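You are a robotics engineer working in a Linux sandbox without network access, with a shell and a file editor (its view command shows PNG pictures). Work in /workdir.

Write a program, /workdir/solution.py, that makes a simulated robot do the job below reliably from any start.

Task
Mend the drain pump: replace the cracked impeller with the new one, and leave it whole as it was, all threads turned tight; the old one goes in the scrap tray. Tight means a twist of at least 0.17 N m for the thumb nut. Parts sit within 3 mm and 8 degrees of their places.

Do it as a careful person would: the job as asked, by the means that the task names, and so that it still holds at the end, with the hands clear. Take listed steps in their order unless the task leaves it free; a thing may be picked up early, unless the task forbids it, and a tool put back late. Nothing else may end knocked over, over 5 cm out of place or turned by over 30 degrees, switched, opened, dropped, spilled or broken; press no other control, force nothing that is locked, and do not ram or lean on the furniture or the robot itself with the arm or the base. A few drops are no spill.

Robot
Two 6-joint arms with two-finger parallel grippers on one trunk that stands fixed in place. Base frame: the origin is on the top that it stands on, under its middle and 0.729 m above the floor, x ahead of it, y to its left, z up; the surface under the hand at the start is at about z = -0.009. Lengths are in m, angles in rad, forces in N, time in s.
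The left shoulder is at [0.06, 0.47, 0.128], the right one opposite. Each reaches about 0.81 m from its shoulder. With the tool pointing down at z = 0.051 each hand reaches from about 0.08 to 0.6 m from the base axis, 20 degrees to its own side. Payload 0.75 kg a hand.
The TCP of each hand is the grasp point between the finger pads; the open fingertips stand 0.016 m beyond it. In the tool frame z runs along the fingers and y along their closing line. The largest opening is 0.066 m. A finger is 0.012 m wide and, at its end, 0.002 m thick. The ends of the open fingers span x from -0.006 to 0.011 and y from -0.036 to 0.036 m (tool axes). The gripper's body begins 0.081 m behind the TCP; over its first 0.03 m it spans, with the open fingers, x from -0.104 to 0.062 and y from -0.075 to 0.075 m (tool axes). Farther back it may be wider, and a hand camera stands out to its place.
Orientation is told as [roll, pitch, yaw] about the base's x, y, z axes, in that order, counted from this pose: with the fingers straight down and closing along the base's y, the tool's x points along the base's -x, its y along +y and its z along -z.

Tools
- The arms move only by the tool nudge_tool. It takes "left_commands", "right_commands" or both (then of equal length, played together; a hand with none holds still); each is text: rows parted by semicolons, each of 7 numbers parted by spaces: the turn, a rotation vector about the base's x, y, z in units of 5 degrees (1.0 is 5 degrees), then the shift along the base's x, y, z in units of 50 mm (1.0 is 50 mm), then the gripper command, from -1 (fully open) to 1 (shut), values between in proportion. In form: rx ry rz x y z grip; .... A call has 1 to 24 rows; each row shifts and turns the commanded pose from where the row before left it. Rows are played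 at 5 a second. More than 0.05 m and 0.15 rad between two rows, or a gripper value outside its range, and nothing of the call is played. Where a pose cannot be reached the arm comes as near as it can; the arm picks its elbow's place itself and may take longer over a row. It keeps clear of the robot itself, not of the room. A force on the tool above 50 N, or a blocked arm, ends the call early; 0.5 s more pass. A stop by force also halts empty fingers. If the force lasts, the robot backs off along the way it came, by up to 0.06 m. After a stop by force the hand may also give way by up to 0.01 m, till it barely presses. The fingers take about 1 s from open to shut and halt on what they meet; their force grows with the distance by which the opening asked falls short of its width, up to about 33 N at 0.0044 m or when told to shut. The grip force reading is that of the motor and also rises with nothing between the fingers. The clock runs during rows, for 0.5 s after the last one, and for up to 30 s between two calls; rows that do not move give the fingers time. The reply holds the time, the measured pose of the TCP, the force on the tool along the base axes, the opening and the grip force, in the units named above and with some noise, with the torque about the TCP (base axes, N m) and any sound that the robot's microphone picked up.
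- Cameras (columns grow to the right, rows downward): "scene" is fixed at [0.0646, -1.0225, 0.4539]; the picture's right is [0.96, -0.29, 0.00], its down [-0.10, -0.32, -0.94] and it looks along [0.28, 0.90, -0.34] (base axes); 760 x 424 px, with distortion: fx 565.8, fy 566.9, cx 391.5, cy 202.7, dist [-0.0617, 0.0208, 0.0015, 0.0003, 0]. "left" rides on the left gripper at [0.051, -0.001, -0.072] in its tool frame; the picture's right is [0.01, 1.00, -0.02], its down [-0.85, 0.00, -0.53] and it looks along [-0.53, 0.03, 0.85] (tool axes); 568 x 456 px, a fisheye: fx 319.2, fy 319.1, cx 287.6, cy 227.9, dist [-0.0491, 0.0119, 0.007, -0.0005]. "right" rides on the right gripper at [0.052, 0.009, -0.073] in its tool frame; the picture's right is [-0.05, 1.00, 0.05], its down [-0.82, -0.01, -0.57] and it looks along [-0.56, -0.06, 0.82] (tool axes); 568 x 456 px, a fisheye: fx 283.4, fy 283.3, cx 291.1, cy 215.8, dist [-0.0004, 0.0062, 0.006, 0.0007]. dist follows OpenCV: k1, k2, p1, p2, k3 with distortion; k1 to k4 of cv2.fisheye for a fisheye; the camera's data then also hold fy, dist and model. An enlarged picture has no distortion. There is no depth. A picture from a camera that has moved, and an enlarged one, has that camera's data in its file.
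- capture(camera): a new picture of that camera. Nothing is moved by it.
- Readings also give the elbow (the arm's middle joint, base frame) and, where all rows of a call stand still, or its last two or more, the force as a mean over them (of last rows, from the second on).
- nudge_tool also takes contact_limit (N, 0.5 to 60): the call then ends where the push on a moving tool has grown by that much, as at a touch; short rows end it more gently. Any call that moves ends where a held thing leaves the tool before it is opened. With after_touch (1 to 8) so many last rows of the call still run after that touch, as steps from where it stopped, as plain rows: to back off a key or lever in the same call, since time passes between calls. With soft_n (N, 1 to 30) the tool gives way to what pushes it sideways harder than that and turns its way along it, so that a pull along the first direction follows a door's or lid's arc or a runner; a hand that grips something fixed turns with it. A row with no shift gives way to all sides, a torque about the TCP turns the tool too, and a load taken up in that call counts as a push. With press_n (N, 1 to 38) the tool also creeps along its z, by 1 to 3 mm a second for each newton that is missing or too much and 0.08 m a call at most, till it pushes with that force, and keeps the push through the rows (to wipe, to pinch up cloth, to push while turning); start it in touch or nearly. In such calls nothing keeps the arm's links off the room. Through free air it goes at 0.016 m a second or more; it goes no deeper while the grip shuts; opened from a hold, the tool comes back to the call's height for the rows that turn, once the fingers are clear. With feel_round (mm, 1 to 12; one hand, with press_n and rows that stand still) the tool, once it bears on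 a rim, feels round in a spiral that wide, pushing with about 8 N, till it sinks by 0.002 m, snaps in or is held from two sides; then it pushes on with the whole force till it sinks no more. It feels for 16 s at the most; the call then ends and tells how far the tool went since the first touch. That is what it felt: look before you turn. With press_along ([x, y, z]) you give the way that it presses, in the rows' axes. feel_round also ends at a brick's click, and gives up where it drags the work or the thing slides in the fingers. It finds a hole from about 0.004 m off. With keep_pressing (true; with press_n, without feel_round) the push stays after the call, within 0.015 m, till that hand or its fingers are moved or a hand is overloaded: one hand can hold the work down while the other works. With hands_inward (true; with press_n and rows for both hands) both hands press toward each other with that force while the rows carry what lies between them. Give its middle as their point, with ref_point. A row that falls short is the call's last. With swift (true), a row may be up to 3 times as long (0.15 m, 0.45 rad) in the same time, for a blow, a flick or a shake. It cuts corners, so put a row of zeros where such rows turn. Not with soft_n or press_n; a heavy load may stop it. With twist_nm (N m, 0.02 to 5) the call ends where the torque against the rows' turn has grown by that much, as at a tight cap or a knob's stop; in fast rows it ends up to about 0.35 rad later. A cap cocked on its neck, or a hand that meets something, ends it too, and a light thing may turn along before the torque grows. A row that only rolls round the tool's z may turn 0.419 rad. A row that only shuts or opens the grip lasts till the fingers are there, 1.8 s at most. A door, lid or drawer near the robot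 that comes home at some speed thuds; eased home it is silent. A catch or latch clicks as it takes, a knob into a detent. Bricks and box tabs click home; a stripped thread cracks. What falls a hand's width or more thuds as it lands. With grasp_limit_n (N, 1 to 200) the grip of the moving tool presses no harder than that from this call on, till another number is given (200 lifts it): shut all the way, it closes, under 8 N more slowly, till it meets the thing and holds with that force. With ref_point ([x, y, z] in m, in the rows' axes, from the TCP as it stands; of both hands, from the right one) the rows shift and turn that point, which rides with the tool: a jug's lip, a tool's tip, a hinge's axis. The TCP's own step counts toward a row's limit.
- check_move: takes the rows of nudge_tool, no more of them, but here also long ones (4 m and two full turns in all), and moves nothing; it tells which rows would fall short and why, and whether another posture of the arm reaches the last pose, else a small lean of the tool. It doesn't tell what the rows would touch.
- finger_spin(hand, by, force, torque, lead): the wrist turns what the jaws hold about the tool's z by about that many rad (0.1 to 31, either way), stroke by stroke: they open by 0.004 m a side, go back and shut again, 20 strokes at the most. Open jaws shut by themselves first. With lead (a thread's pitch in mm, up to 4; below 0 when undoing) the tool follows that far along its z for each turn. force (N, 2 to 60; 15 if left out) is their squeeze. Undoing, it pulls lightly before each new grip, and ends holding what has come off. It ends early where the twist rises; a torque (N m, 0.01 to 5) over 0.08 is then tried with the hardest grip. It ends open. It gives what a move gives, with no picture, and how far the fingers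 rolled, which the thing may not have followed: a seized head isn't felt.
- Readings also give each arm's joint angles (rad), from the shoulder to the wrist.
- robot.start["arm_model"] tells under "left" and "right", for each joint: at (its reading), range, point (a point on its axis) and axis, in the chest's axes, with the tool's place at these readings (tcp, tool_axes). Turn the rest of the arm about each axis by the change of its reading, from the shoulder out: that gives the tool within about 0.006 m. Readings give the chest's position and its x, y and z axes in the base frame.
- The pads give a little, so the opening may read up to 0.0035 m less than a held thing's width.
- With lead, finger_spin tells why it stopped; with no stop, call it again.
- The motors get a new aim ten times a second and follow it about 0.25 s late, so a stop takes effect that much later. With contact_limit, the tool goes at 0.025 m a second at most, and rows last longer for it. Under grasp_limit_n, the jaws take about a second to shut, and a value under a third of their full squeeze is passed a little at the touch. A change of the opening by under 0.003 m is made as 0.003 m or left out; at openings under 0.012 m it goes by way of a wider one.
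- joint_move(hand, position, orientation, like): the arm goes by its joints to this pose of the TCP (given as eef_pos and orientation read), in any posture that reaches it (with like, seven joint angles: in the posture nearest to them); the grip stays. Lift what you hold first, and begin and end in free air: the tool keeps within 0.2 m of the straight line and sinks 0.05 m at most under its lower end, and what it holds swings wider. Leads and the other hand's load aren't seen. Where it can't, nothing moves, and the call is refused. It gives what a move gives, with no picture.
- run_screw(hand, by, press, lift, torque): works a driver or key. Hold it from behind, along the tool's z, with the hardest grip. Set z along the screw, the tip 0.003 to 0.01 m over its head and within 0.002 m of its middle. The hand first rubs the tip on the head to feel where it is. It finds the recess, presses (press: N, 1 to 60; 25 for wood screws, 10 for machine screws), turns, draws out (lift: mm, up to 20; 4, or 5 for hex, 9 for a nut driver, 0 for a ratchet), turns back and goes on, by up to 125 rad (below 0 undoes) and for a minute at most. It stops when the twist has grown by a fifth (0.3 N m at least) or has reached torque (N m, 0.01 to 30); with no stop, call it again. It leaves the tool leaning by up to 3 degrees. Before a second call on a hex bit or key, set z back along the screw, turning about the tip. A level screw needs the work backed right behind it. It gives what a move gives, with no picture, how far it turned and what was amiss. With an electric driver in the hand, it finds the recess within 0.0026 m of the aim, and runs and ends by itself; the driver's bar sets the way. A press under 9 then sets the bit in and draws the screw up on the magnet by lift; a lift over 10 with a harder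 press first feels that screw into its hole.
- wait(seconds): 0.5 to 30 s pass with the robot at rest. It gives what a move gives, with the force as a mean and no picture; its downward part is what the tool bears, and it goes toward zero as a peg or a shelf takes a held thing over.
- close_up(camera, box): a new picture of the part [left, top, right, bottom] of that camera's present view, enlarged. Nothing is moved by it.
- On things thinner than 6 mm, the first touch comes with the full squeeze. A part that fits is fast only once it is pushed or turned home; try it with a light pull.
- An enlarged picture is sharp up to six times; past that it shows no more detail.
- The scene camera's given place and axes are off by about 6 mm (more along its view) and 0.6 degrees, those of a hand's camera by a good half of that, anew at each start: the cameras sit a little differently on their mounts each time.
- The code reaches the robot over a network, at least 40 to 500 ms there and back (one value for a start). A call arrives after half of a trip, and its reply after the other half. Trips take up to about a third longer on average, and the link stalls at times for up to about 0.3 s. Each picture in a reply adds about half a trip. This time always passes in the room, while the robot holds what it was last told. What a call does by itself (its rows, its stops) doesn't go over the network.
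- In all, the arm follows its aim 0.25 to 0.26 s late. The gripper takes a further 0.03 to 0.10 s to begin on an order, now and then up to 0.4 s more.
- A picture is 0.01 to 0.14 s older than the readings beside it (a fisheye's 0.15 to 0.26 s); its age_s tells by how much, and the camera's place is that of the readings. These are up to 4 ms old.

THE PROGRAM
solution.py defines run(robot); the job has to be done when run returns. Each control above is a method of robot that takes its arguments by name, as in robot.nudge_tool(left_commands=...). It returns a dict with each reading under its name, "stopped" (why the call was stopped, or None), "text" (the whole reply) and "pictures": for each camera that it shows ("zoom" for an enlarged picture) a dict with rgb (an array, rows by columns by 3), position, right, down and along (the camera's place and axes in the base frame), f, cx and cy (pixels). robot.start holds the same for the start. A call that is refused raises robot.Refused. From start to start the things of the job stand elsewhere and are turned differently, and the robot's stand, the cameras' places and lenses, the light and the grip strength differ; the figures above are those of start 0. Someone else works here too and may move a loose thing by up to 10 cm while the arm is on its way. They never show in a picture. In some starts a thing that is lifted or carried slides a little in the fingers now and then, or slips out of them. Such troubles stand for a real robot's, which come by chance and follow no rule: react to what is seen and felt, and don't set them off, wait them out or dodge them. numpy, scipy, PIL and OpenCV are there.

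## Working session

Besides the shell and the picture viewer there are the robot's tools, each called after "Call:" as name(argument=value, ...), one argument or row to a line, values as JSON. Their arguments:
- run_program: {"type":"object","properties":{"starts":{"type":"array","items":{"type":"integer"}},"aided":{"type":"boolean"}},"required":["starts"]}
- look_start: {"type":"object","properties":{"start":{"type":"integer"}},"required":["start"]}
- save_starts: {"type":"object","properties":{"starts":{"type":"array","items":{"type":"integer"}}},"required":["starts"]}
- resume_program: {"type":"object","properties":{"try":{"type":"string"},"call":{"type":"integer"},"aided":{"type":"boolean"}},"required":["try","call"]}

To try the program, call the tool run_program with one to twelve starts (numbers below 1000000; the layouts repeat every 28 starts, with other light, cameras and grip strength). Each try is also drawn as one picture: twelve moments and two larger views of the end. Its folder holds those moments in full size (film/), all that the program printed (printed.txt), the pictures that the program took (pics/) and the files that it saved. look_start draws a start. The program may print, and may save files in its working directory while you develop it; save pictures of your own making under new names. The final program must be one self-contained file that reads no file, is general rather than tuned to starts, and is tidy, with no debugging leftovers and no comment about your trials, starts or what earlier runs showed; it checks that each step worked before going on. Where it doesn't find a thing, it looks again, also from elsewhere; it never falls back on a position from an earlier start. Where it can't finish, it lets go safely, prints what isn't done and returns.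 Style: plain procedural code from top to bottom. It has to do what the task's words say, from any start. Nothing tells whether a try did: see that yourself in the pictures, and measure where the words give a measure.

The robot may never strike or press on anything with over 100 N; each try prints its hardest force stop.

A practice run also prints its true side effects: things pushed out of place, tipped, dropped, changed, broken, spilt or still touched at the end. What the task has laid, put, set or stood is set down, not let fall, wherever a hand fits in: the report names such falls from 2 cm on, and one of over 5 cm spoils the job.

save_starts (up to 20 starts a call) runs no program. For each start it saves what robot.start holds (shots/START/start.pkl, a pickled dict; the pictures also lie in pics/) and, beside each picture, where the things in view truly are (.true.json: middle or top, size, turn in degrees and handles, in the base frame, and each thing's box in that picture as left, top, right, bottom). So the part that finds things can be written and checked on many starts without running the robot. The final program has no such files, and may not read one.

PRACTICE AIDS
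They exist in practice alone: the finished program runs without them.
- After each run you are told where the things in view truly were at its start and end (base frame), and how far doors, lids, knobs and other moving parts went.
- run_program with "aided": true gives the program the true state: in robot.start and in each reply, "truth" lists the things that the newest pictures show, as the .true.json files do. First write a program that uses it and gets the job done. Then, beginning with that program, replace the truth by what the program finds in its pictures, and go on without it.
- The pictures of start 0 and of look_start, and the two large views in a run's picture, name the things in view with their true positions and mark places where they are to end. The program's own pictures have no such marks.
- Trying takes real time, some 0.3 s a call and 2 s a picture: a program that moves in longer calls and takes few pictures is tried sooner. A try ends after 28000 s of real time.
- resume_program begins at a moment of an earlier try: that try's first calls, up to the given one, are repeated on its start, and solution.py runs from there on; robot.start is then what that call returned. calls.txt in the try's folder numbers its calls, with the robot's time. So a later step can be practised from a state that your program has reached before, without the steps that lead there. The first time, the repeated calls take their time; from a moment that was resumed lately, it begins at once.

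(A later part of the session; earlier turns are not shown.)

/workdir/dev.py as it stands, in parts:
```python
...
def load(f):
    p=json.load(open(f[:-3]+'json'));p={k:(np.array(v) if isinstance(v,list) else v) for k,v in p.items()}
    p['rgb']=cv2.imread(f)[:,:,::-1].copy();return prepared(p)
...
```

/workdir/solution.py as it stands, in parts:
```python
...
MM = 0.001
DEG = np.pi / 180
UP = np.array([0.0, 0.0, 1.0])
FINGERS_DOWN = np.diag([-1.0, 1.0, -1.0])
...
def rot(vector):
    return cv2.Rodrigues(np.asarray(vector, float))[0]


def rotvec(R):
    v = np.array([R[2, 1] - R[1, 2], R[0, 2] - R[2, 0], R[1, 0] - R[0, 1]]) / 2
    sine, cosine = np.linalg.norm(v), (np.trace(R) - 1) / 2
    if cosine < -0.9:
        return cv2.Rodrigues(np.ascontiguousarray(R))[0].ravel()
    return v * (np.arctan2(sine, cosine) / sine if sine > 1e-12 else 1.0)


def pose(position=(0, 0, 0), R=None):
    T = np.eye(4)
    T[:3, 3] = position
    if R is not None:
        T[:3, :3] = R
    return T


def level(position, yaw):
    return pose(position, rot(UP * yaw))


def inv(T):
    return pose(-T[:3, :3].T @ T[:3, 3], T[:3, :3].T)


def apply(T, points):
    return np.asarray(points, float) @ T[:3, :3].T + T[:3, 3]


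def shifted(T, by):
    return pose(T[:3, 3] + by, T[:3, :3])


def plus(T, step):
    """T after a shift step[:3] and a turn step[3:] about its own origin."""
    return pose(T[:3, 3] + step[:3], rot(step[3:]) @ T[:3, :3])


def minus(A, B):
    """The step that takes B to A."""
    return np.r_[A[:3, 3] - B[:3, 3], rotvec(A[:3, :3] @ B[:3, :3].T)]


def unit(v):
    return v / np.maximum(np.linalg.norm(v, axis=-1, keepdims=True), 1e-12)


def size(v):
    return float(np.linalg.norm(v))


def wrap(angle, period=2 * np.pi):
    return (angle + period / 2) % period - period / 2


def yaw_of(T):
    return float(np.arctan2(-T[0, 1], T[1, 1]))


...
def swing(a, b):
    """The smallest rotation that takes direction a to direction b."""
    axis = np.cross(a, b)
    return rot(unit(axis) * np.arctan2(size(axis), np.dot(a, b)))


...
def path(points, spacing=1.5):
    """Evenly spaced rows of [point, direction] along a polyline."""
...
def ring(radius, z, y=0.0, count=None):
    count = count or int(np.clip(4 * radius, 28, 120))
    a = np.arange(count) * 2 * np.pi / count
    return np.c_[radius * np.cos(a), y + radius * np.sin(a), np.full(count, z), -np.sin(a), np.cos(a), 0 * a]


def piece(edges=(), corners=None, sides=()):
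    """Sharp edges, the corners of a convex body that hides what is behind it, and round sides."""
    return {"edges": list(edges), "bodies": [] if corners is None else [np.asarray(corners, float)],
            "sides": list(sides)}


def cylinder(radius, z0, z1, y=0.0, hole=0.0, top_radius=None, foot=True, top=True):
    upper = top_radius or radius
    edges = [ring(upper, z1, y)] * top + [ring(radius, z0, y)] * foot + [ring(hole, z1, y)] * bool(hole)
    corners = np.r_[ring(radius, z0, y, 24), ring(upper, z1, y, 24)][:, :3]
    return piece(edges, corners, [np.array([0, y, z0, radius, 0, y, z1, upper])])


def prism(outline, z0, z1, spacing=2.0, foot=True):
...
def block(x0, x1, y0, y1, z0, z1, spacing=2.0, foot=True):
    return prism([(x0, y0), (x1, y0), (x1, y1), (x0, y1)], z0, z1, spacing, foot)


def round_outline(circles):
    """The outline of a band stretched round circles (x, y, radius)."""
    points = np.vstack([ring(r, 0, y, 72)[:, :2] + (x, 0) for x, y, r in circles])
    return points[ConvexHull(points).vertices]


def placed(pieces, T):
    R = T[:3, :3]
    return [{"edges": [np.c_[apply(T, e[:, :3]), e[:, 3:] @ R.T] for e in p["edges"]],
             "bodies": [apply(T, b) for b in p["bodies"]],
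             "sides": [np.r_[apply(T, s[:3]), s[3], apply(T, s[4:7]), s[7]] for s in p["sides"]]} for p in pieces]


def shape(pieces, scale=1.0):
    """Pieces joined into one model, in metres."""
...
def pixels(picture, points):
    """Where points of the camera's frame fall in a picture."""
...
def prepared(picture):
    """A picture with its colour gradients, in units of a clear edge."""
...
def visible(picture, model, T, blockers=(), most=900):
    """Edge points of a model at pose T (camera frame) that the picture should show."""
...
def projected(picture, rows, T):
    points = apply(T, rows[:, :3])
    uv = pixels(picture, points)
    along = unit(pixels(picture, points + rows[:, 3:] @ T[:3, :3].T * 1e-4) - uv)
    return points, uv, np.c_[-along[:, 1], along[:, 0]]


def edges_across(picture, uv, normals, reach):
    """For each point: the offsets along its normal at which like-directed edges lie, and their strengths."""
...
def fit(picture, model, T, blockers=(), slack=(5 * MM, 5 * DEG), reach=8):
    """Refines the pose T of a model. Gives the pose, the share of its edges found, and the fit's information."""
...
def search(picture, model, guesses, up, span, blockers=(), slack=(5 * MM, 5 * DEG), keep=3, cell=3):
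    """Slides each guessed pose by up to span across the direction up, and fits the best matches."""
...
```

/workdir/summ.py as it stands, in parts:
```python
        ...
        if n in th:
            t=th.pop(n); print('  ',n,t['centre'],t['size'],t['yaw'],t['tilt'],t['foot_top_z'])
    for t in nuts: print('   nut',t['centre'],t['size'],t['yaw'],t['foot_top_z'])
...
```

View /workdir/v/a.jpg

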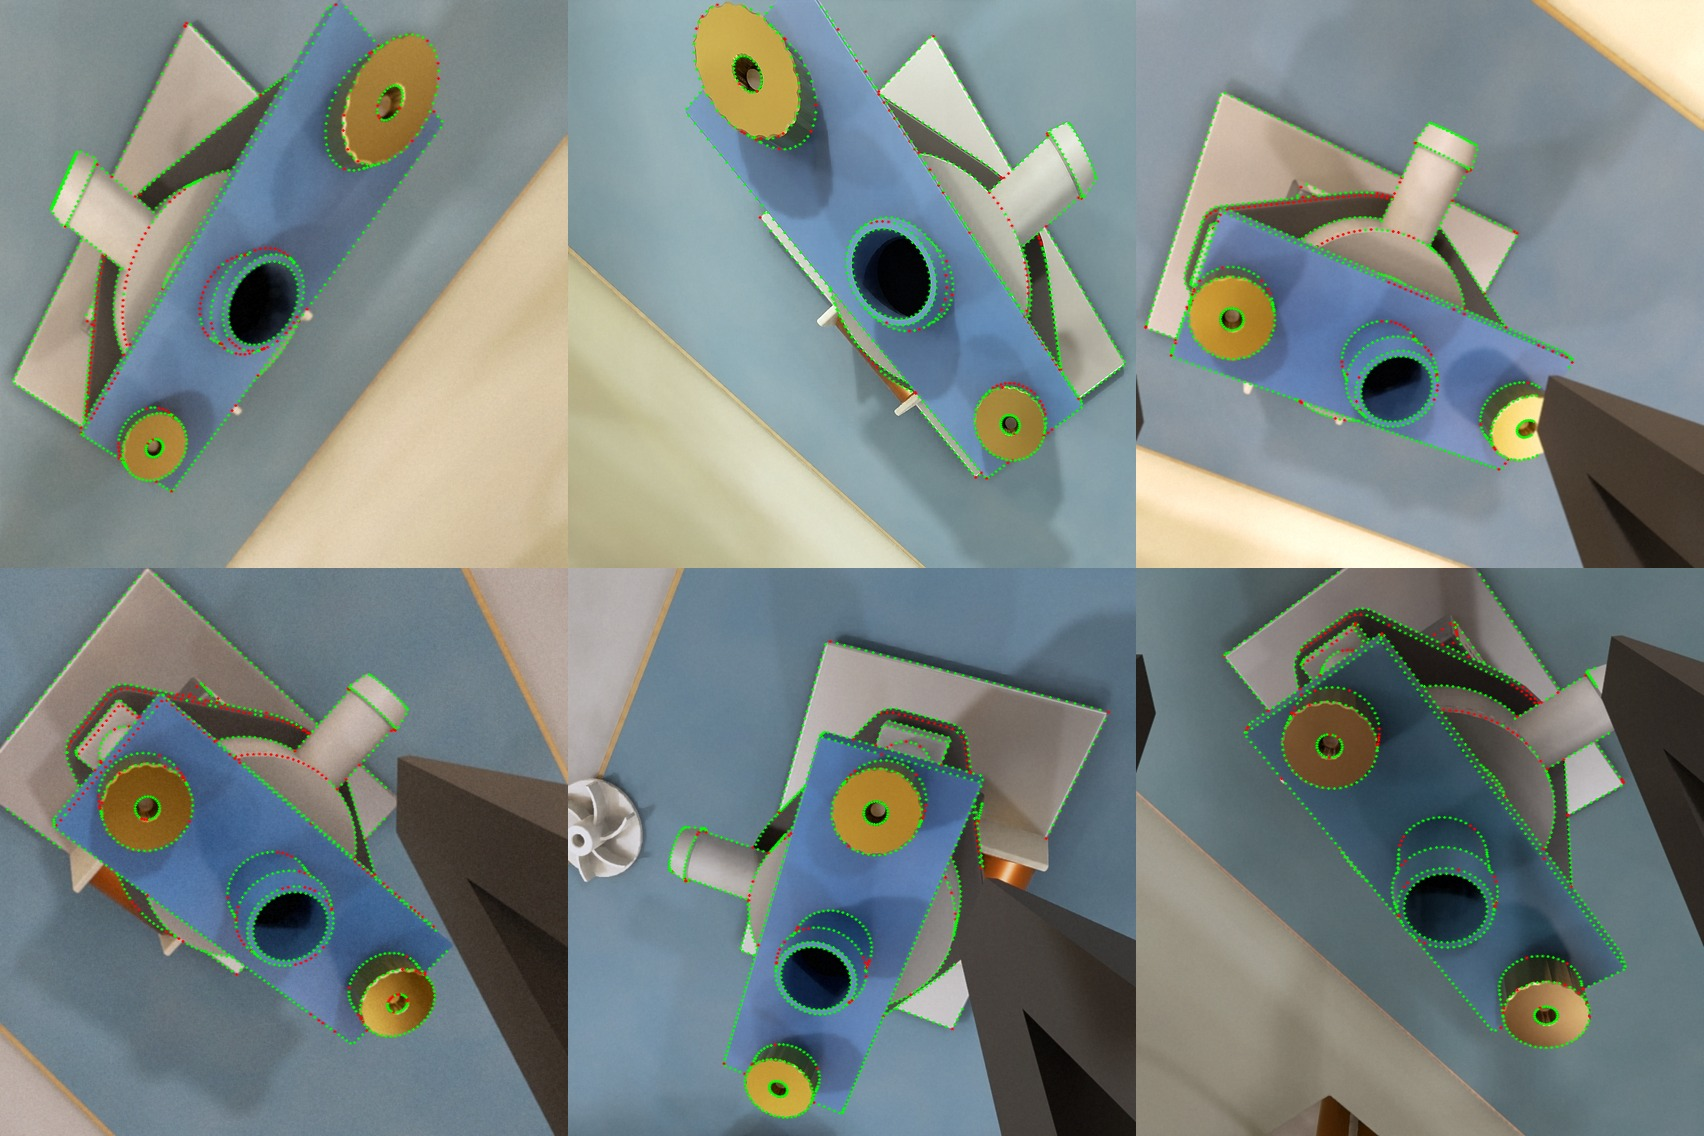

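```bash
cd /workdir; cat > src/b_parts.py <<'E'

# ---------------------------------------------------------------- the pump's parts, each with its foot at z = 0

STUD_Y, STUD_TOP = 52.0, 126.0
COVER = [block(-23.9, 23.9, -63.9, 63.9, 0, 7.7), cylinder(12.9, 7.7, 24.9, top=False),
         cylinder(14.2, 24.9, 32, hole=10.8, top_radius=12.5), piece([ring(3.7, 7.7, y) for y in (-STUD_Y, STUD_Y)])]
NUT = [cylinder(6.4, 0, 5.5, top=False), cylinder(12.27, 5.5, 15.9, hole=3.27)]
OUTLET = [cylinder(9.55, 36, 63, top=False, foot=False), cylinder(10.7, 63, 70.1, hole=7.4, top_radius=9)]
HOUSING = ([cylinder(36.5, 0, 21.6), cylinder(21.6, 21.6, 38.1, hole=12)]
           + [block(-11, 11, side * 35, side * 64, 0, 7.6) for side in (-1, 1)]
           + [cylinder(8.9, 7.6, 38.1, side * STUD_Y, hole=3.7) for side in (-1, 1)]
           + placed(OUTLET, pose((0, 0, 11.4), rot((0, -np.pi / 2, 0)))))
IMPELLER = [cylinder(25, 0, 2.5), cylinder(7.5, 2.5, 22, hole=3.2, foot=False)]
FLANGE = round_outline([(0, 0, 44)] + [(x, y, 8.4) for x in (-8.9, 8.9) for y in (-58.6, 58.6)])
MOTOR = ([block(-49.7, 59.7, -74.8, 74.8, 0, 5.9, 3, foot=False), block(-30.5, 30.5, -30.1, 30.1, 5.9, 33.4, 4),
          piece(corners=block(28, 57, -30, 30, 6, 36)["bodies"][0]),
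          cylinder(23.5, 33.4, 60.3, top=False, foot=False), prism(FLANGE, 60.3, 68)]
         + [cylinder(3, 68, STUD_TOP, side * STUD_Y) for side in (-1, 1)])
TRAY_RIM = round_outline([(x, y, 12) for x in (-38, 38) for y in (-53, 53)])
TRAY = [prism(TRAY_RIM, 0, 22)]

# seat: its place on the motor; width: across the fingers; tips: the fingertips' height on it; turns: its symmetry
PARTS = {
    "old impeller": {"pieces": IMPELLER, "seat": (0, 0, 70), "width": 15, "tips": 14, "top": 22, "turns": 6},
    "new impeller": {"pieces": IMPELLER, "seat": (0, 0, 70), "width": 15, "tips": 14, "top": 22, "turns": 6},
    "housing": {"pieces": HOUSING, "seat": (0, 0, 68), "width": 43.3, "tips": 25, "top": 38.1, "turns": 1},
    "cover": {"pieces": COVER, "seat": (0, 0, 106.1), "width": 27, "tips": 15, "top": 32, "turns": 2},
    "left nut": {"pieces": NUT, "seat": (0, STUD_Y, 113.7), "width": 24.6, "tips": 4, "top": 15.9, "turns": 0},
    "right nut": {"pieces": NUT, "seat": (0, -STUD_Y, 113.7), "width": 24.6, "tips": 4, "top": 15.9, "turns": 0},
}
FINGERTIP = 15.8 * MM
WIDEST = 0.066


def finger_shape(gap):
    """Both fingers in the tool's frame, with the edges that the hand's camera sees in outline."""
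    outline = np.array([(-14.3, 3.64, -20), (-1.35, 0, 15.8), (8.68, 0, 15.8), (8.68, 1.6, 15.8), (15.5, 18.15, -20)])
    wedge = np.r_[outline, [(-1.35, 1.6, 15.8), (-29, 7.7, -60), (23.3, 7.7, -60), (23.3, 37, -60), (-29, 37, -60)]]
    knuckle = np.array([(x, y, z) for x in (-30, 20) for y in (12, 42) for z in (-24, -60)])
    pieces = []
    for side in (-1, 1):
        flip, out = (1, side, 1), (0, side * (gap / 2 / MM - 0.1), 0)
        pieces += [piece([path(outline * flip + out, 0.6)], wedge * flip + out), piece([], knuckle * flip + out)]
    return shape(pieces)

E
cat > src/d_motion.py <<'E'

# ---------------------------------------------------------------- the arms

JOINTS = [0, 1, 3, 4, 5, 6]
USUAL_JOINTS = np.array([1.1, 0.3, 1.3, 0.0, 1.6, 0.8])
DEAD_BAND = np.array([0.005, 0.011, 0.009, 0.0015, 0.001, 0.005])

# The calibration holds, for each arm, joint offsets, their drift with the angle and the camera's error on its
# mount; then the size of the pump's parts and the pump's place (x, y, z, yaw).
SLOTS = {"left": 0, "right": 18}
SCALE, PUMP = 36, slice(37, 41)
ARM_SPREAD = [0.02, 0.012, 0.015, 0.05, 0.035, 0.04] + [0.008] * 5 + [0.002] + [0.0003] * 3 + [0.002] * 3


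def forward(arm, q):
    """The tool's pose at these joint angles, and its Jacobian."""
    model = arm["model"]
    T, axes, points = arm["chest"], [], []
    for angle, j in zip(q, JOINTS):
        axis, point = unit(np.array(model["axis"][j])), np.array(model["point"][j])
        axes.append(T[:3, :3] @ axis)
        points.append(apply(T, point))
        R = rot(axis * (angle - model["at"][j]))
        T = T @ pose(point - R @ point, R)
    T = T @ pose(model["tcp"], squared(np.transpose(model["tool_axes"])))
    return T, np.c_[np.cross(axes, T[:3, 3] - points), axes].T


def squared(R):
    u, _, vt = np.linalg.svd(R)
    return u @ vt


def within_range(arm, q):
    low, high = np.array(arm["model"]["range"])[JOINTS].T
    return np.clip(q, low + [0.02, 0.02, 0.12, 0.02, 0.02, 0.02], high - 0.02)


def joints_for(arm, T, q):
    """The joint angles near q that bring the tool to T, or as near to it as the arm reaches."""
    for _ in range(30):
        now, J = forward(arm, q)
        step = np.linalg.solve(J.T @ J + 1e-5 * np.eye(6), J.T @ minus(T, now))
        q, before = within_range(arm, q + step / max(1.0, np.abs(step).max() / 0.4)), q
        if size(q - before) < 1e-6:
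            break
    return q


def joint_error(x, arm, q):
    own = x[SLOTS[arm["name"]]:]
    return own[:6] + own[6:12] * (q - USUAL_JOINTS)


def tool_pose(job, arm, x=None):
    """Where the tool truly is."""
    x = job["x"] if x is None else x
    return forward(arm, arm["q"] + joint_error(x, arm, arm["q"]))[0]


def camera_mount(job, arm, x=None):
    x = job["x"] if x is None else x
    return plus(np.eye(4), x[SLOTS[arm["name"]]:][12:18]) @ arm["camera"]


def camera_pose(job, arm, x=None):
    return tool_pose(job, arm, x) @ camera_mount(job, arm, x)


def hand(position, yaw, lean=(0, 0, 0)):
    """A tool pose with the fingers down."""
    return pose(position, rot(lean) @ rot(UP * yaw) @ FINGERS_DOWN)


def hand_angles(arm, T):
    """The yaw (within the wrist's range) and the lean of a tool pose."""
    lean = swing(UP, -T[:3, 2])
    facing = -1.1 * arm["side"]
    return facing + wrap(yaw_of(lean.T @ T[:3, :3]) - facing), rotvec(lean)


def heading(arm, point):
    """The yaw at which the wrist stands in the middle of its range over that point."""
    return float(np.arctan2(point[1] - arm["shoulder"][1], point[0] - arm["shoulder"][0]))


def distance(arm, point):
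    return size(np.asarray(point)[:2] - arm["shoulder"][:2])


def take_readings(job, reply):
    for name, arm in job["arms"].items():
        roll, pitch, yaw = reply[name + "_orientation"]
        arm["read"] = pose(reply[name + "_eef_pos"], rot((0, 0, yaw)) @ rot((0, pitch, 0)) @ rot((roll, 0, 0)) @ FINGERS_DOWN)
        arm["q"] = joints_for(arm, arm["read"], np.array(reply[name + "_joint angles"])[JOINTS])
        arm["gap"] = reply[name + "_finger_gap"]
        arm["force"] = np.array(reply[name + "_contact_force"])
        arm["torque"] = np.array(reply[name + "_ft_torque"])
    return reply


def sag(arm, q):
    """By how much each joint's aim has to lead it to bear the arm's weight."""
    forearm = np.sin(q[1] + q[2])
    return np.array([0, -0.012 * forearm - 0.017 * np.sin(q[1]), -0.008 * forearm, 0, 0, 0]) + arm["trim"]


def play(job, arm, aims, grips=None, **options):
    """Plays a row for each set of joint aims, and gives the last reply."""
    rows = []
    for q, grip in zip(aims, grips or [arm["grip"]] * len(aims)):
        step = minus(forward(arm, q)[0], forward(arm, arm["aim"])[0])
        only_roll = size((q - arm["aim"])[:5]) < 1e-9
        count = int(max(size(step[:3]) / 0.048, size(step[3:]) / (0.41 if only_roll else 0.145))) + 1
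        numbers = np.r_[step[3:] / (5 * DEG * count), step[:3] / (0.05 * count), grip]
        rows += [" ".join(f"{n:.5f}" for n in numbers)] * count
        arm["aim"], arm["grip"] = q, grip
    for first in range(0, len(rows), 24):
        commands = {arm["name"] + "_commands": "; ".join(rows[first:first + 24])}
        reply = take_readings(job, job["robot"].nudge_tool(**commands, **options))
        if reply["stopped"]:
            log("STOPPED", reply["stopped"])  #D
            arm["aim"] = arm["q"] + sag(arm, arm["q"]) + DEAD_BAND * arm["lead"]
            break
    trace(job, arm, reply)  #D
    return reply


def drive(job, arm, stations, free=True, **options):
    """Takes the joints through these angles, leading each by its friction and sag."""
    aims, last, start = [], arm["q"], arm["q"]
    for q in stations:
        arm["lead"] = np.clip(arm["lead"] + (q - last) / 0.0006, -1, 1)
        aims.append(within_range(arm, q + sag(arm, q) + DEAD_BAND * arm["lead"]))
        last = q
    reply = play(job, arm, aims + aims[-1:], **options)
    lead = arm["aim"] - arm["q"] - sag(arm, arm["q"])
    if free:
        slid = (np.abs(arm["q"] - start) > 0.003) & (np.abs(arm["lead"]) == 1)
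        surprise = lead - np.where(slid, DEAD_BAND * arm["lead"], np.clip(lead, -DEAD_BAND, DEAD_BAND))
        arm["trim"] = arm["trim"] + 0.6 * np.clip(surprise, -0.02, 0.02)
    arm["lead"] = np.clip((arm["aim"] - arm["q"] - sag(arm, arm["q"])) / DEAD_BAND, -1, 1)
    return reply


def glide(job, arm, goals, pace=0.035, free=True, **options):
    """Moves the tool in straight lines through true poses, by pace metres a row."""
    now = tool_pose(job, arm)
    q = arm["q"] + joint_error(job["x"], arm, arm["q"])
    stations = []
    for goal in goals:
        (yaw0, lean0), (yaw1, lean1) = hand_angles(arm, now), hand_angles(arm, goal)
        shift = goal[:3, 3] - now[:3, 3]
        count = int(max(size(shift) / pace, np.hypot(yaw1 - yaw0, size(lean1 - lean0)) / 0.125)) + 1
        for share in np.arange(1, count + 1) / count:
            q = joints_for(arm, hand(now[:3, 3] + share * shift, yaw0 + share * (yaw1 - yaw0), lean0 + share * (lean1 - lean0)), q)
            stations.append(q - joint_error(job["x"], arm, q - joint_error(job["x"], arm, q)))
        now = goal
    return drive(job, arm, stations, free, **options)


def settle(job, arm, goal, tip=FINGERTIP, across=0.4 * MM, height=1.0 * MM, turn=0.6 * DEG):
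    """Brings the point that lies tip beyond the TCP to where goal has it, sparing the joints that stick."""
    ahead = pose((0, 0, tip))
    allowed = np.array([across, across, height, 0.7 * DEG, 0.7 * DEG, turn])
    jitter = np.array([0.0012, 0.002, 0.003, 0.001, 0.001, 0.002])
    for _ in range(8):
        now, J = forward(arm, arm["q"] + joint_error(job["x"], arm, arm["q"]))
        miss = minus(goal @ ahead, now @ ahead) / allowed
        log("    settle", (miss * allowed * 1000).round(1))  #D
        if np.abs(miss).max() < 1:
            return True
        J = np.r_[J[:3] + np.cross(J[3:].T, now[:3, 2] * tip).T, J[3:]] / allowed[:, None]
        choices = []
        for pick in range(16):
            used = np.array([pick & 1, pick & 2, pick & 4, 1, 1, pick & 8]) > 0
            step = np.zeros(6)
            step[used] = np.linalg.lstsq(J[:, used], miss, rcond=None)[0]
            left = np.abs(miss - J @ step).max()
            choices.append((max(left - 0.7, 0) * 20 + left + 0.3 * np.sum((J * jitter)[:, used] ** 2), step))
        step = min(choices, key=lambda c: c[0])[1]
        lead = np.where(np.abs(step) > 0.0004, np.sign(step), np.clip(arm["lead"], -0.6, 0.6))
        start, change = arm["q"], step + 0.85 * DEAD_BAND * (lead - arm["lead"])
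        play(job, arm, [within_range(arm, arm["aim"] + change)] * 2)
        slid = arm["q"] - start
        arm["lead"] = np.where(np.abs(slid) > 0.0025, np.sign(slid), np.clip(arm["lead"] + (change - slid) / DEAD_BAND, -1, 1))
    return False


def grip_for(gap):
    return float(np.clip(1 - 2 * gap / WIDEST, -1, 1))


def set_fingers(job, arm, gap):
    if abs(grip_for(gap) - arm["grip"]) > 0.02:
        play(job, arm, [arm["aim"]] * 2, [grip_for(gap)] * 2)

E
cat > src/e_look.py <<'E'

# ---------------------------------------------------------------- looking with the hands' cameras

def mm(job):
    """The length, in metres, of a model's millimetre."""
    return job["x"][SCALE] * MM


def pump_pose(job, x=None):
    place = (job["x"] if x is None else x)[PUMP]
    return level(place[:3], place[3])


def pump_shape(job, without=()):
    pieces = list(MOTOR)
    for name in job["fitted"]:
        if name not in without:
            pieces += placed(PARTS[name]["pieces"], pose(PARTS[name]["seat"]))
    return shape(pieces, job["x"][SCALE])


def part_shape(job, name):
    return shape(TRAY) if name == "tray" else shape(PARTS[name]["pieces"], job["x"][SCALE])


def seat(job, name):
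    return pump_pose(job) @ pose(np.array(PARTS[name]["seat"]) * mm(job))


def zoom(job, arm, points, margin):
    """An enlarged picture of these points (camera frame) and the margin round them."""
    points = points[points[:, 2] > 0.02]
    if not len(points):
        points = np.array([[0, 0, 0.1]])
    flat, extra = points[:, :2] / points[:, 2:], margin / points[:, 2:]
    low, high = np.clip((flat - extra).min(axis=0), -1.2, 1.0), np.clip((flat + extra).max(axis=0), -1.0, 1.2)
    corners = pixels(arm["lens"], np.array([[a[0], b[1], 1] for a in (low, high) for b in (low, high)]))
    first = np.array([corners[:2, 0].max(), corners[::2, 1].max()])
    last = np.array([corners[2:, 0].min(), corners[1::2, 1].min()])
    frame = np.array(arm["lens"]["rgb"].shape[1::-1]) - 1
    first = np.clip(np.minimum(first, (first + last) / 2 - 20), 0, frame - 40)
    last = np.clip(last, first + 40, frame)
    reply = job["robot"].close_up(camera=arm["name"], box=[int(v) for v in np.r_[first, last]])
    return prepared(reply["pictures"]["zoom"])


def in_the_way(job, arm, held=True, pump=None):
    """What may hide a thing from the hand's camera: the fingers, what they hold, and the pump."""
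    back = inv(camera_mount(job, arm))
    blockers = [(finger_shape(arm["gap"]), back)]
    if held and arm["holds"]:
        blockers.append((part_shape(job, arm["holds"]), back @ arm["hold"]))
    if pump:
        blockers.append((pump, inv(camera_pose(job, arm)) @ pump_pose(job)))
    return blockers


def calibrate_camera(job, arm):
    """Finds the camera's true place on the hand from the outline of the fingers."""
    for gap, yaw in ((WIDEST, 0.0), (0.05, -0.6), (WIDEST, -1.2)):
        glide(job, arm, [hand((0.22, 0.24 * arm["side"], 0.28), yaw * arm["side"])])
        set_fingers(job, arm, gap)
        back, fingers = inv(arm["camera"]), finger_shape(arm["gap"])
        picture = zoom(job, arm, apply(back, fingers["edges"][:, :3][fingers["edges"][:, 2] > 0]), 0.008)
        guesses = [shifted(back, UP * depth * MM) for depth in range(-9, 10, 3)]
        fits = search(picture, fingers, guesses, UP, 0.01, slack=(4 * MM, 0.12 * DEG), keep=4)
        if fits and fits[0]["score"] > 0.75:
            show(job, "fingers", picture, fingers, fits[0])  #D
            log("camera", minus(inv(fits[0]["pose"]), arm["camera"]) * 1000)  #D
            arm["camera"] = inv(fits[0]["pose"])
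            return
    raise RuntimeError(f"the {arm['name']} camera does not show its fingers clearly")


def learn(job, arm, found, may_have_moved):
    """Corrects the calibration and the pump's place by a fit of the pump (a Kalman step)."""
    start, spread = job["x"], job["spread"].copy()
    offsets = SLOTS[arm["name"]] + np.arange(6)
    spread[offsets, offsets] += 0.0003 ** 2

    def surprise(x):
        expected = inv(camera_pose(job, arm, x)) @ pump_pose(job, x)
        return minus(found["pose"], pose(expected[:3, 3] * start[SCALE] / x[SCALE], expected[:3, :3]))

    for loose in ([True] if may_have_moved else [False, True]):
        spread[PUMP, PUMP] += loose * np.diag([0.02, 0.02, 0.0001, 0.2]) ** 2
        x = start
        for _ in range(3):
            miss = surprise(x)
            H = np.transpose([(miss - surprise(x + step)) / 1e-6 for step in 1e-6 * np.eye(len(x))])
            noise = np.linalg.inv(found["info"] + np.eye(6)) + 0.0007 ** 2 * H[:, offsets] @ H[:, offsets].T
            weight = np.linalg.inv(H @ spread @ H.T + noise)
            miss = miss + H @ (x - start)
            x = start + spread @ H.T @ weight @ miss
        log("   learn", arm["name"], loose, "chi %.1f" % (miss @ weight @ miss), "pump", x[PUMP].round(4), "scale %.4f" % x[SCALE], (x[offsets] * 1000).round(0))  #D
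        if miss @ weight @ miss < 60:
            spread -= spread @ H.T @ weight @ H @ spread
            job["x"], job["spread"] = x, (spread + spread.T) / 2
            return True
    return False


def look_at_pump(job, arm, span=0.008, may_have_moved=True, without=()):
    """Looks for the pump within span of where it was. Gives the picture if it is there."""
    model, blockers = pump_shape(job, without), in_the_way(job, arm)
    view, was = inv(camera_pose(job, arm)), pump_pose(job)
    picture = zoom(job, arm, apply(view @ was, model["edges"][:, :3]), span)
    tiles = np.arange(-(span // 0.05), span // 0.05 + 1) * 0.06
    turns = np.arange(-1, 2) * 2.5 if span < 0.015 else np.arange(-7, 8) * 6
    guesses = [view @ shifted(was, (x, y, 0)) @ level((0, 0, 0), turn * DEG) for x in tiles for y in tiles for turn in turns]
    fits = search(picture, model, guesses, view[:3, 2], min(span, 0.04), blockers, (0.02, 5 * DEG), 2 if span < 0.015 else 6)
    if fits and span >= 0.015:
        fits = [fit(picture, model, fits[0]["pose"], blockers, (0.02, 5 * DEG))]
    if fits: show(job, "pump", picture, model, fits[0], blockers)  #D
    if fits and fits[0]["score"] > 0.55 and fits[0]["count"] > 100 and learn(job, arm, fits[0], may_have_moved):
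        return picture
    return None


def calibrate_arm(job, arm, first):
    """Looks at the pump from several sides, which shows how the joints' readings are off and how large the parts are."""
    side, seen = arm["side"], 0
    for x, y, z, yaw in ((0.0, 0.11, 0.27, 0.2), (-0.05, 0.05, 0.21, -0.5), (0.03, 0.08, 0.21, 1.6),
                         (0.0, 0.04, 0.185, 0.5), (-0.02, 0.08, 0.25, 0.9), (0.02, 0.1, 0.23, 0.0)):
        if seen < 4:
            glide(job, arm, [hand(pump_pose(job)[:3, 3] + (x, y * side, z), -yaw * side)])
            seen += bool(look_at_pump(job, arm, 0.012 if seen > 1 else 0.035, False) or look_at_pump(job, arm, 0.11))
    if seen < 4:
        raise RuntimeError(f"the {arm['name']} camera does not show the pump clearly")

E
cat > src/z_dev.py <<'E'
import os, pickle, time, base64  #D
np.set_printoptions(precision=4, suppress=True, linewidth=200)  #D
DEV = {"n": 0, "calls": 0, "trace": [], "t0": time.time(), "truth": None}  #D
def log(*a):  #D
    with open("log.txt", "a") as f: print("[%d]" % DEV["calls"], *a, file=f)  #D
def trace(job, arm, reply):  #D
    DEV["trace"].append((DEV["calls"], arm["name"], arm["aim"].copy(), arm["q"].copy(), arm["force"], arm["torque"], arm["gap"], arm["holds"]))  #D
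    extra = [l for l in reply["text"].split("\n") if not l.startswith(("left_", "right_", "chest", "clock", "left joints", "right joints"))]  #D
    if extra: log("TEXT", extra)  #D
def state(job, arm, tag=""):  #D
    T = inv(pump_pose(job)) @ tool_pose(job, arm) @ pose((0, 0, FINGERTIP))  #D
    log("  *", tag, arm["name"], "tip", (T[:3, 3] / mm(job)).round(1), "lean", (T[:2, 2] / DEG).round(1), "F", arm["force"], "M", arm["torque"], "gap", arm["gap"], "lead", ((arm["aim"] - arm["q"] - sag(arm, arm["q"])) * 1000).round(0))  #D
def tell(*names):  #D
    for t in DEV["truth"] or []:  #D
        if any(n in t["name"] for n in names) and "centre" in t: log("   TRUE", t["name"], t["centre"], t.get("yaw"), t.get("tilt"), t.get("foot_top_z"), t["size"])  #D
def show(job, tag, picture, model, found, blockers=()):  #D
    DEV["n"] += 1  #D
    im = picture["rgb"][:, :, ::-1].copy()  #D
    rows = visible(picture, model, found["pose"], blockers)  #D
    if len(rows):  #D
        _, uv, n = projected(picture, rows, found["pose"]); o, st = edges_across(picture, uv, n, 3)  #D
        for (u, v), g in zip(uv, (st * (abs(o) < 1.3)).max(1) > .25): cv2.circle(im, (int(u * 16), int(v * 16)), 12, (0, 255, 0) if g else (0, 0, 255), -1, cv2.LINE_AA, 4)  #D
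    name = "d%04d_%03d_%s" % (DEV["calls"], DEV["n"], tag.replace(" ", "_"))  #D
    cv2.putText(im, "%.2f %d" % (found["score"], found["count"]), (5, 40), 0, .7, (0, 255, 255), 2)  #D
    cv2.imwrite(name + ".jpg", im, [cv2.IMWRITE_JPEG_QUALITY, 85])  #D
    meta = {k: picture[k] for k in ("f", "cx", "cy", "position")}  #D
    with open("views.pkl", "ab") as f: pickle.dump(dict(name=name, tag=tag, meta=meta, found=found, scale=job["x"][SCALE], fitted=list(job["fitted"]), blockers=[({k: m[k] for k in ("faces", "first")}, T) for m, T in blockers]), f)  #D
    log("  saw", name, "score %.2f" % found["score"], found["count"])  #D
def checkpoint(job, tag):  #D
    log("CHECKPOINT", tag, "real %.0f s" % (time.time() - DEV["t0"]))  #D
    keep = dict(job, robot=None, arms={k: dict(a, lens=dict(a["lens"], rgb=np.zeros(a["lens"]["rgb"].shape[:2] + (0,)))) for k, a in job["arms"].items()})  #D
    with open("states.pkl", "ab") as f: pickle.dump((DEV["calls"], tag, keep), f)  #D
    pickle.dump(DEV["trace"], open("trace.pkl", "wb"))  #D
class Counted:  #D
    def __init__(s, robot): s.r = robot; s.start = robot.start; s.Refused = robot.Refused  #D
    def __getattr__(s, k):  #D
        def f(**a):  #D
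            DEV["calls"] += 1  #D
            r = getattr(s.r, k)(**a)  #D
            DEV["truth"] = r.get("truth")  #D
            return r  #D
        return f  #D
E
cat > src/g_job.py <<'E'

# ---------------------------------------------------------------- the job

def new_job(robot):
    start = robot.start
    spread = np.diag(ARM_SPREAD * 2 + [0.03, 0.1, 0.1, 0.008, 0.5]) ** 2
    job = {"robot": robot, "arms": {}, "x": np.r_[np.zeros(36), 0.96, 0.25, 0.0, 0.005, 0.0], "spread": spread,
           "fitted": ["old impeller", "housing", "cover", "left nut", "right nut"], "lying": {}}
    chest = pose(start["chest position"], squared(np.transpose(start["chest axes"])))
    for name, side in (("left", 1), ("right", -1)):
        model = start["arm_model"][name]
        job["arms"][name] = {"name": name, "side": side, "model": model, "chest": chest, "lens": start["pictures"][name],
                             "shoulder": apply(chest, model["point"][1]), "trim": np.zeros(6), "lead": np.zeros(6),
                             "grip": -1.0, "holds": None, "hold": None}
    take_readings(job, start)
    for arm in job["arms"].values():
        lens = arm["lens"]
        arm["camera"] = inv(arm["read"]) @ pose(lens["position"], squared(np.c_[lens["right"], lens["down"], lens["along"]]))
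        arm["aim"] = arm["q"] + sag(arm, arm["q"])
    return job


def rest(job, arm):
    glide(job, arm, [hand((0.22, 0.3 * arm["side"], 0.29), -0.6 * arm["side"])])

E
cat > build.py <<'E'
import sys,re,glob,pickle,base64
# build.py [final] [extra.py] [resume=run:call]
args=sys.argv[1:]
final='final' in args
fs=sorted(glob.glob('/workdir/src/[a-y]_*.py'))
src=''.join(open(f).read() for f in fs)
if final:
    src=''.join(l for l in src.splitlines(True) if not l.rstrip().endswith('#D')).rstrip()+'\n'
else:
    src+='\n'+open('/workdir/src/z_dev.py').read()
    for a in args:
        if a.startswith('resume='):
            run,call=a[7:].split(':');f=open(f'/workdir/runs/{run}/states.pkl','rb')
            while True:
                c,tag,job=pickle.load(f)
                if str(c)==call or tag==call: break
            print('resume at call',c,tag)
            src+='\ndef new_job(robot):\n    job=pickle.loads(base64.b64decode(%r));job["robot"]=robot;DEV["calls"]=%d;take_readings(job,robot.start) if "left_eef_pos" in robot.start else 0\n    return job\n'%(base64.b64encode(pickle.dumps(job)),c)
    for a in args:
        if a.endswith('.py'): src+='\n'+open(a).read()
compile(src,'solution.py','exec')
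open('/workdir/solution.py','w').write(src)
E
cat > x1.py <<'E'
def run(robot):
    robot=Counted(robot);job=new_job(robot);L,R=job['arms']['left'],job['arms']['right']
    for a in(L,R): calibrate_camera(job,a)
    glide(job,R,[hand((0.22,-0.12,0.3),0.3,(0.15,0.35,0))])
    assert look_at_pump(job,R,0.11)
    calibrate_arm(job,R,True);rest(job,R)
    calibrate_arm(job,L,False);rest(job,L)
    tell('cover','motor')
    checkpoint(job,'calibrated')
    arm=R;S=seat(job,'right nut');yaw=heading(arm,S[:3,3])
    G=hand(S[:3,3]+UP*(FINGERTIP+4*MM),yaw)
    set_fingers(job,arm,0.04)
    glide(job,arm,[shifted(G,UP*.06),shifted(G,UP*.035)]);state(job,arm)
    look_at_pump(job,arm);S=seat(job,'right nut');G=hand(S[:3,3]+UP*(FINGERTIP+4*MM),yaw)
    glide(job,arm,[G],.008);settle(job,arm,G);state(job,arm)
    look_at_pump(job,arm);state(job,arm)
    play(job,arm,[arm['aim']])
    checkpoint(job,'at nut')
    set_fingers(job,arm,0);state(job,arm,'shut')
    for i in range(3):
        r=take_readings(job,robot.finger_spin(hand='right',by=-12,force=25,lead=-1.5));log(r['stopped'],r['clock']);trace(job,arm,r);state(job,arm,'spun')
        log(arm['q'])
        look_at_pump(job,arm,0.02,without=['right nut']);tell('nut','motor')
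    checkpoint(job,'end')
E
python3 build.py x1.py
```

```text
(no output)
```

Call:
run_program(
  starts=[8,27],
  aided=true,
)

```text
start 8: the program ran to its end; ended at 179 s after 39 calls; force stops 0; side effects: the hand isn't clear of dp nut1; dp nut1 was turned back after it was tightened; picture: runs/008_start8/film.png
truly, at the start (base frame, m): new impeller middle [0.17, -0.252, 0.018], turned -171.0 degrees; pump housing middle [0.227, -0.027, 0.089], turned -87.0 degrees; inlet cover middle [0.243, -0.026, 0.122], turned -87.0 degrees; thumb nut middle [0.241, 0.023, 0.122], turned -87.0 degrees; thumb nut middle [0.246, -0.075, 0.122], turned -87.0 degrees; scrap top [0.289, -0.284, 0.011], turned 92.0 degrees; pump motor middle [0.248, -0.026, 0.067], turned -87.0 degrees; pump repair board middle [0.235, -0.043, 0.001], turned -92.0 degrees; scrap tray middle [0.289, -0.284, 0.018], turned 92.0 degrees; leaflet middle [0.471, -0.43, 0.128], turned -94.0 degrees; cream pillowcase middle [0.715, -0.447, 0.159], its own corners [[0.605, -0.259, 0.156], [0.605, -0.266, 0.158], [0.603, -0.265, 0.159], [0.612, -0.261, 0.16]], 28% lying open
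truly, at the end (base frame, m): new impeller middle [0.17, -0.252, 0.018], turned -171.0 degrees; pump housing middle [0.231, -0.023, 0.089], turned -88.0 degrees; inlet cover middle [0.246, -0.023, 0.122], turned -89.0 degrees; thumb nut middle [0.245, 0.027, 0.122], turned -88.0 degrees; thumb nut middle [0.248, -0.072, 0.123], turned 58.0 degrees; scrap top [0.289, -0.284, 0.011], turned 92.0 degrees; pump motor middle [0.251, -0.022, 0.067], turned -88.0 degrees; pump repair board middle [0.235, -0.043, 0.001], turned -92.0 degrees; scrap tray middle [0.289, -0.284, 0.018], turned 92.0 degrees; washing soda box middle [0.416, 0.464, 0.091], turned 22.0 degrees; leaflet middle [0.471, -0.43, 0.128], turned -94.0 degrees

start 27: the program ran to its end; ended at 155 s after 39 calls; force stops 0; side effects: dp cover is still touched; dp nut1 was turned back after it was tightened; picture: runs/008_start27/film.png
truly, at the start (base frame, m): new impeller middle [0.136, -0.065, 0.022], turned -6.0 degrees; pump housing middle [0.245, -0.012, 0.098], turned -88.0 degrees; inlet cover middle [0.261, -0.012, 0.133], turned -88.0 degrees; thumb nut middle [0.26, 0.04, 0.133], turned -88.0 degrees; thumb nut middle [0.263, -0.064, 0.133], turned -88.0 degrees; scrap top [0.301, -0.246, 0.015], turned 90.0 degrees; pump motor middle [0.266, -0.012, 0.074], turned -88.0 degrees; scrap tray middle [0.301, -0.246, 0.022], turned 90.0 degrees; pump repair board middle [0.26, -0.022, 0.005], turned -90.0 degrees; leaflet middle [0.518, -0.389, 0.132], turned -89.0 degrees
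truly, at the end (base frame, m): new impeller middle [0.135, -0.065, 0.022], turned -6.0 degrees; pump housing middle [0.248, -0.002, 0.098], turned -93.0 degrees; inlet cover middle [0.264, -0.003, 0.133], turned -93.0 degrees; thumb nut middle [0.267, 0.049, 0.133], turned -93.0 degrees; thumb nut middle [0.262, -0.055, 0.134], turned -34.0 degrees; scrap top [0.301, -0.246, 0.015], turned 90.0 degrees; pump motor middle [0.27, -0.003, 0.074], turned -93.0 degrees; pump repair board middle [0.26, -0.022, 0.005], turned -90.0 degrees; scrap tray middle [0.301, -0.246, 0.022], turned 90.0 degrees; bleach jug middle [0.441, 0.498, 0.145], turned 149.0 degrees; leaflet middle [0.518, -0.389, 0.132], turned -89.0 degrees
```

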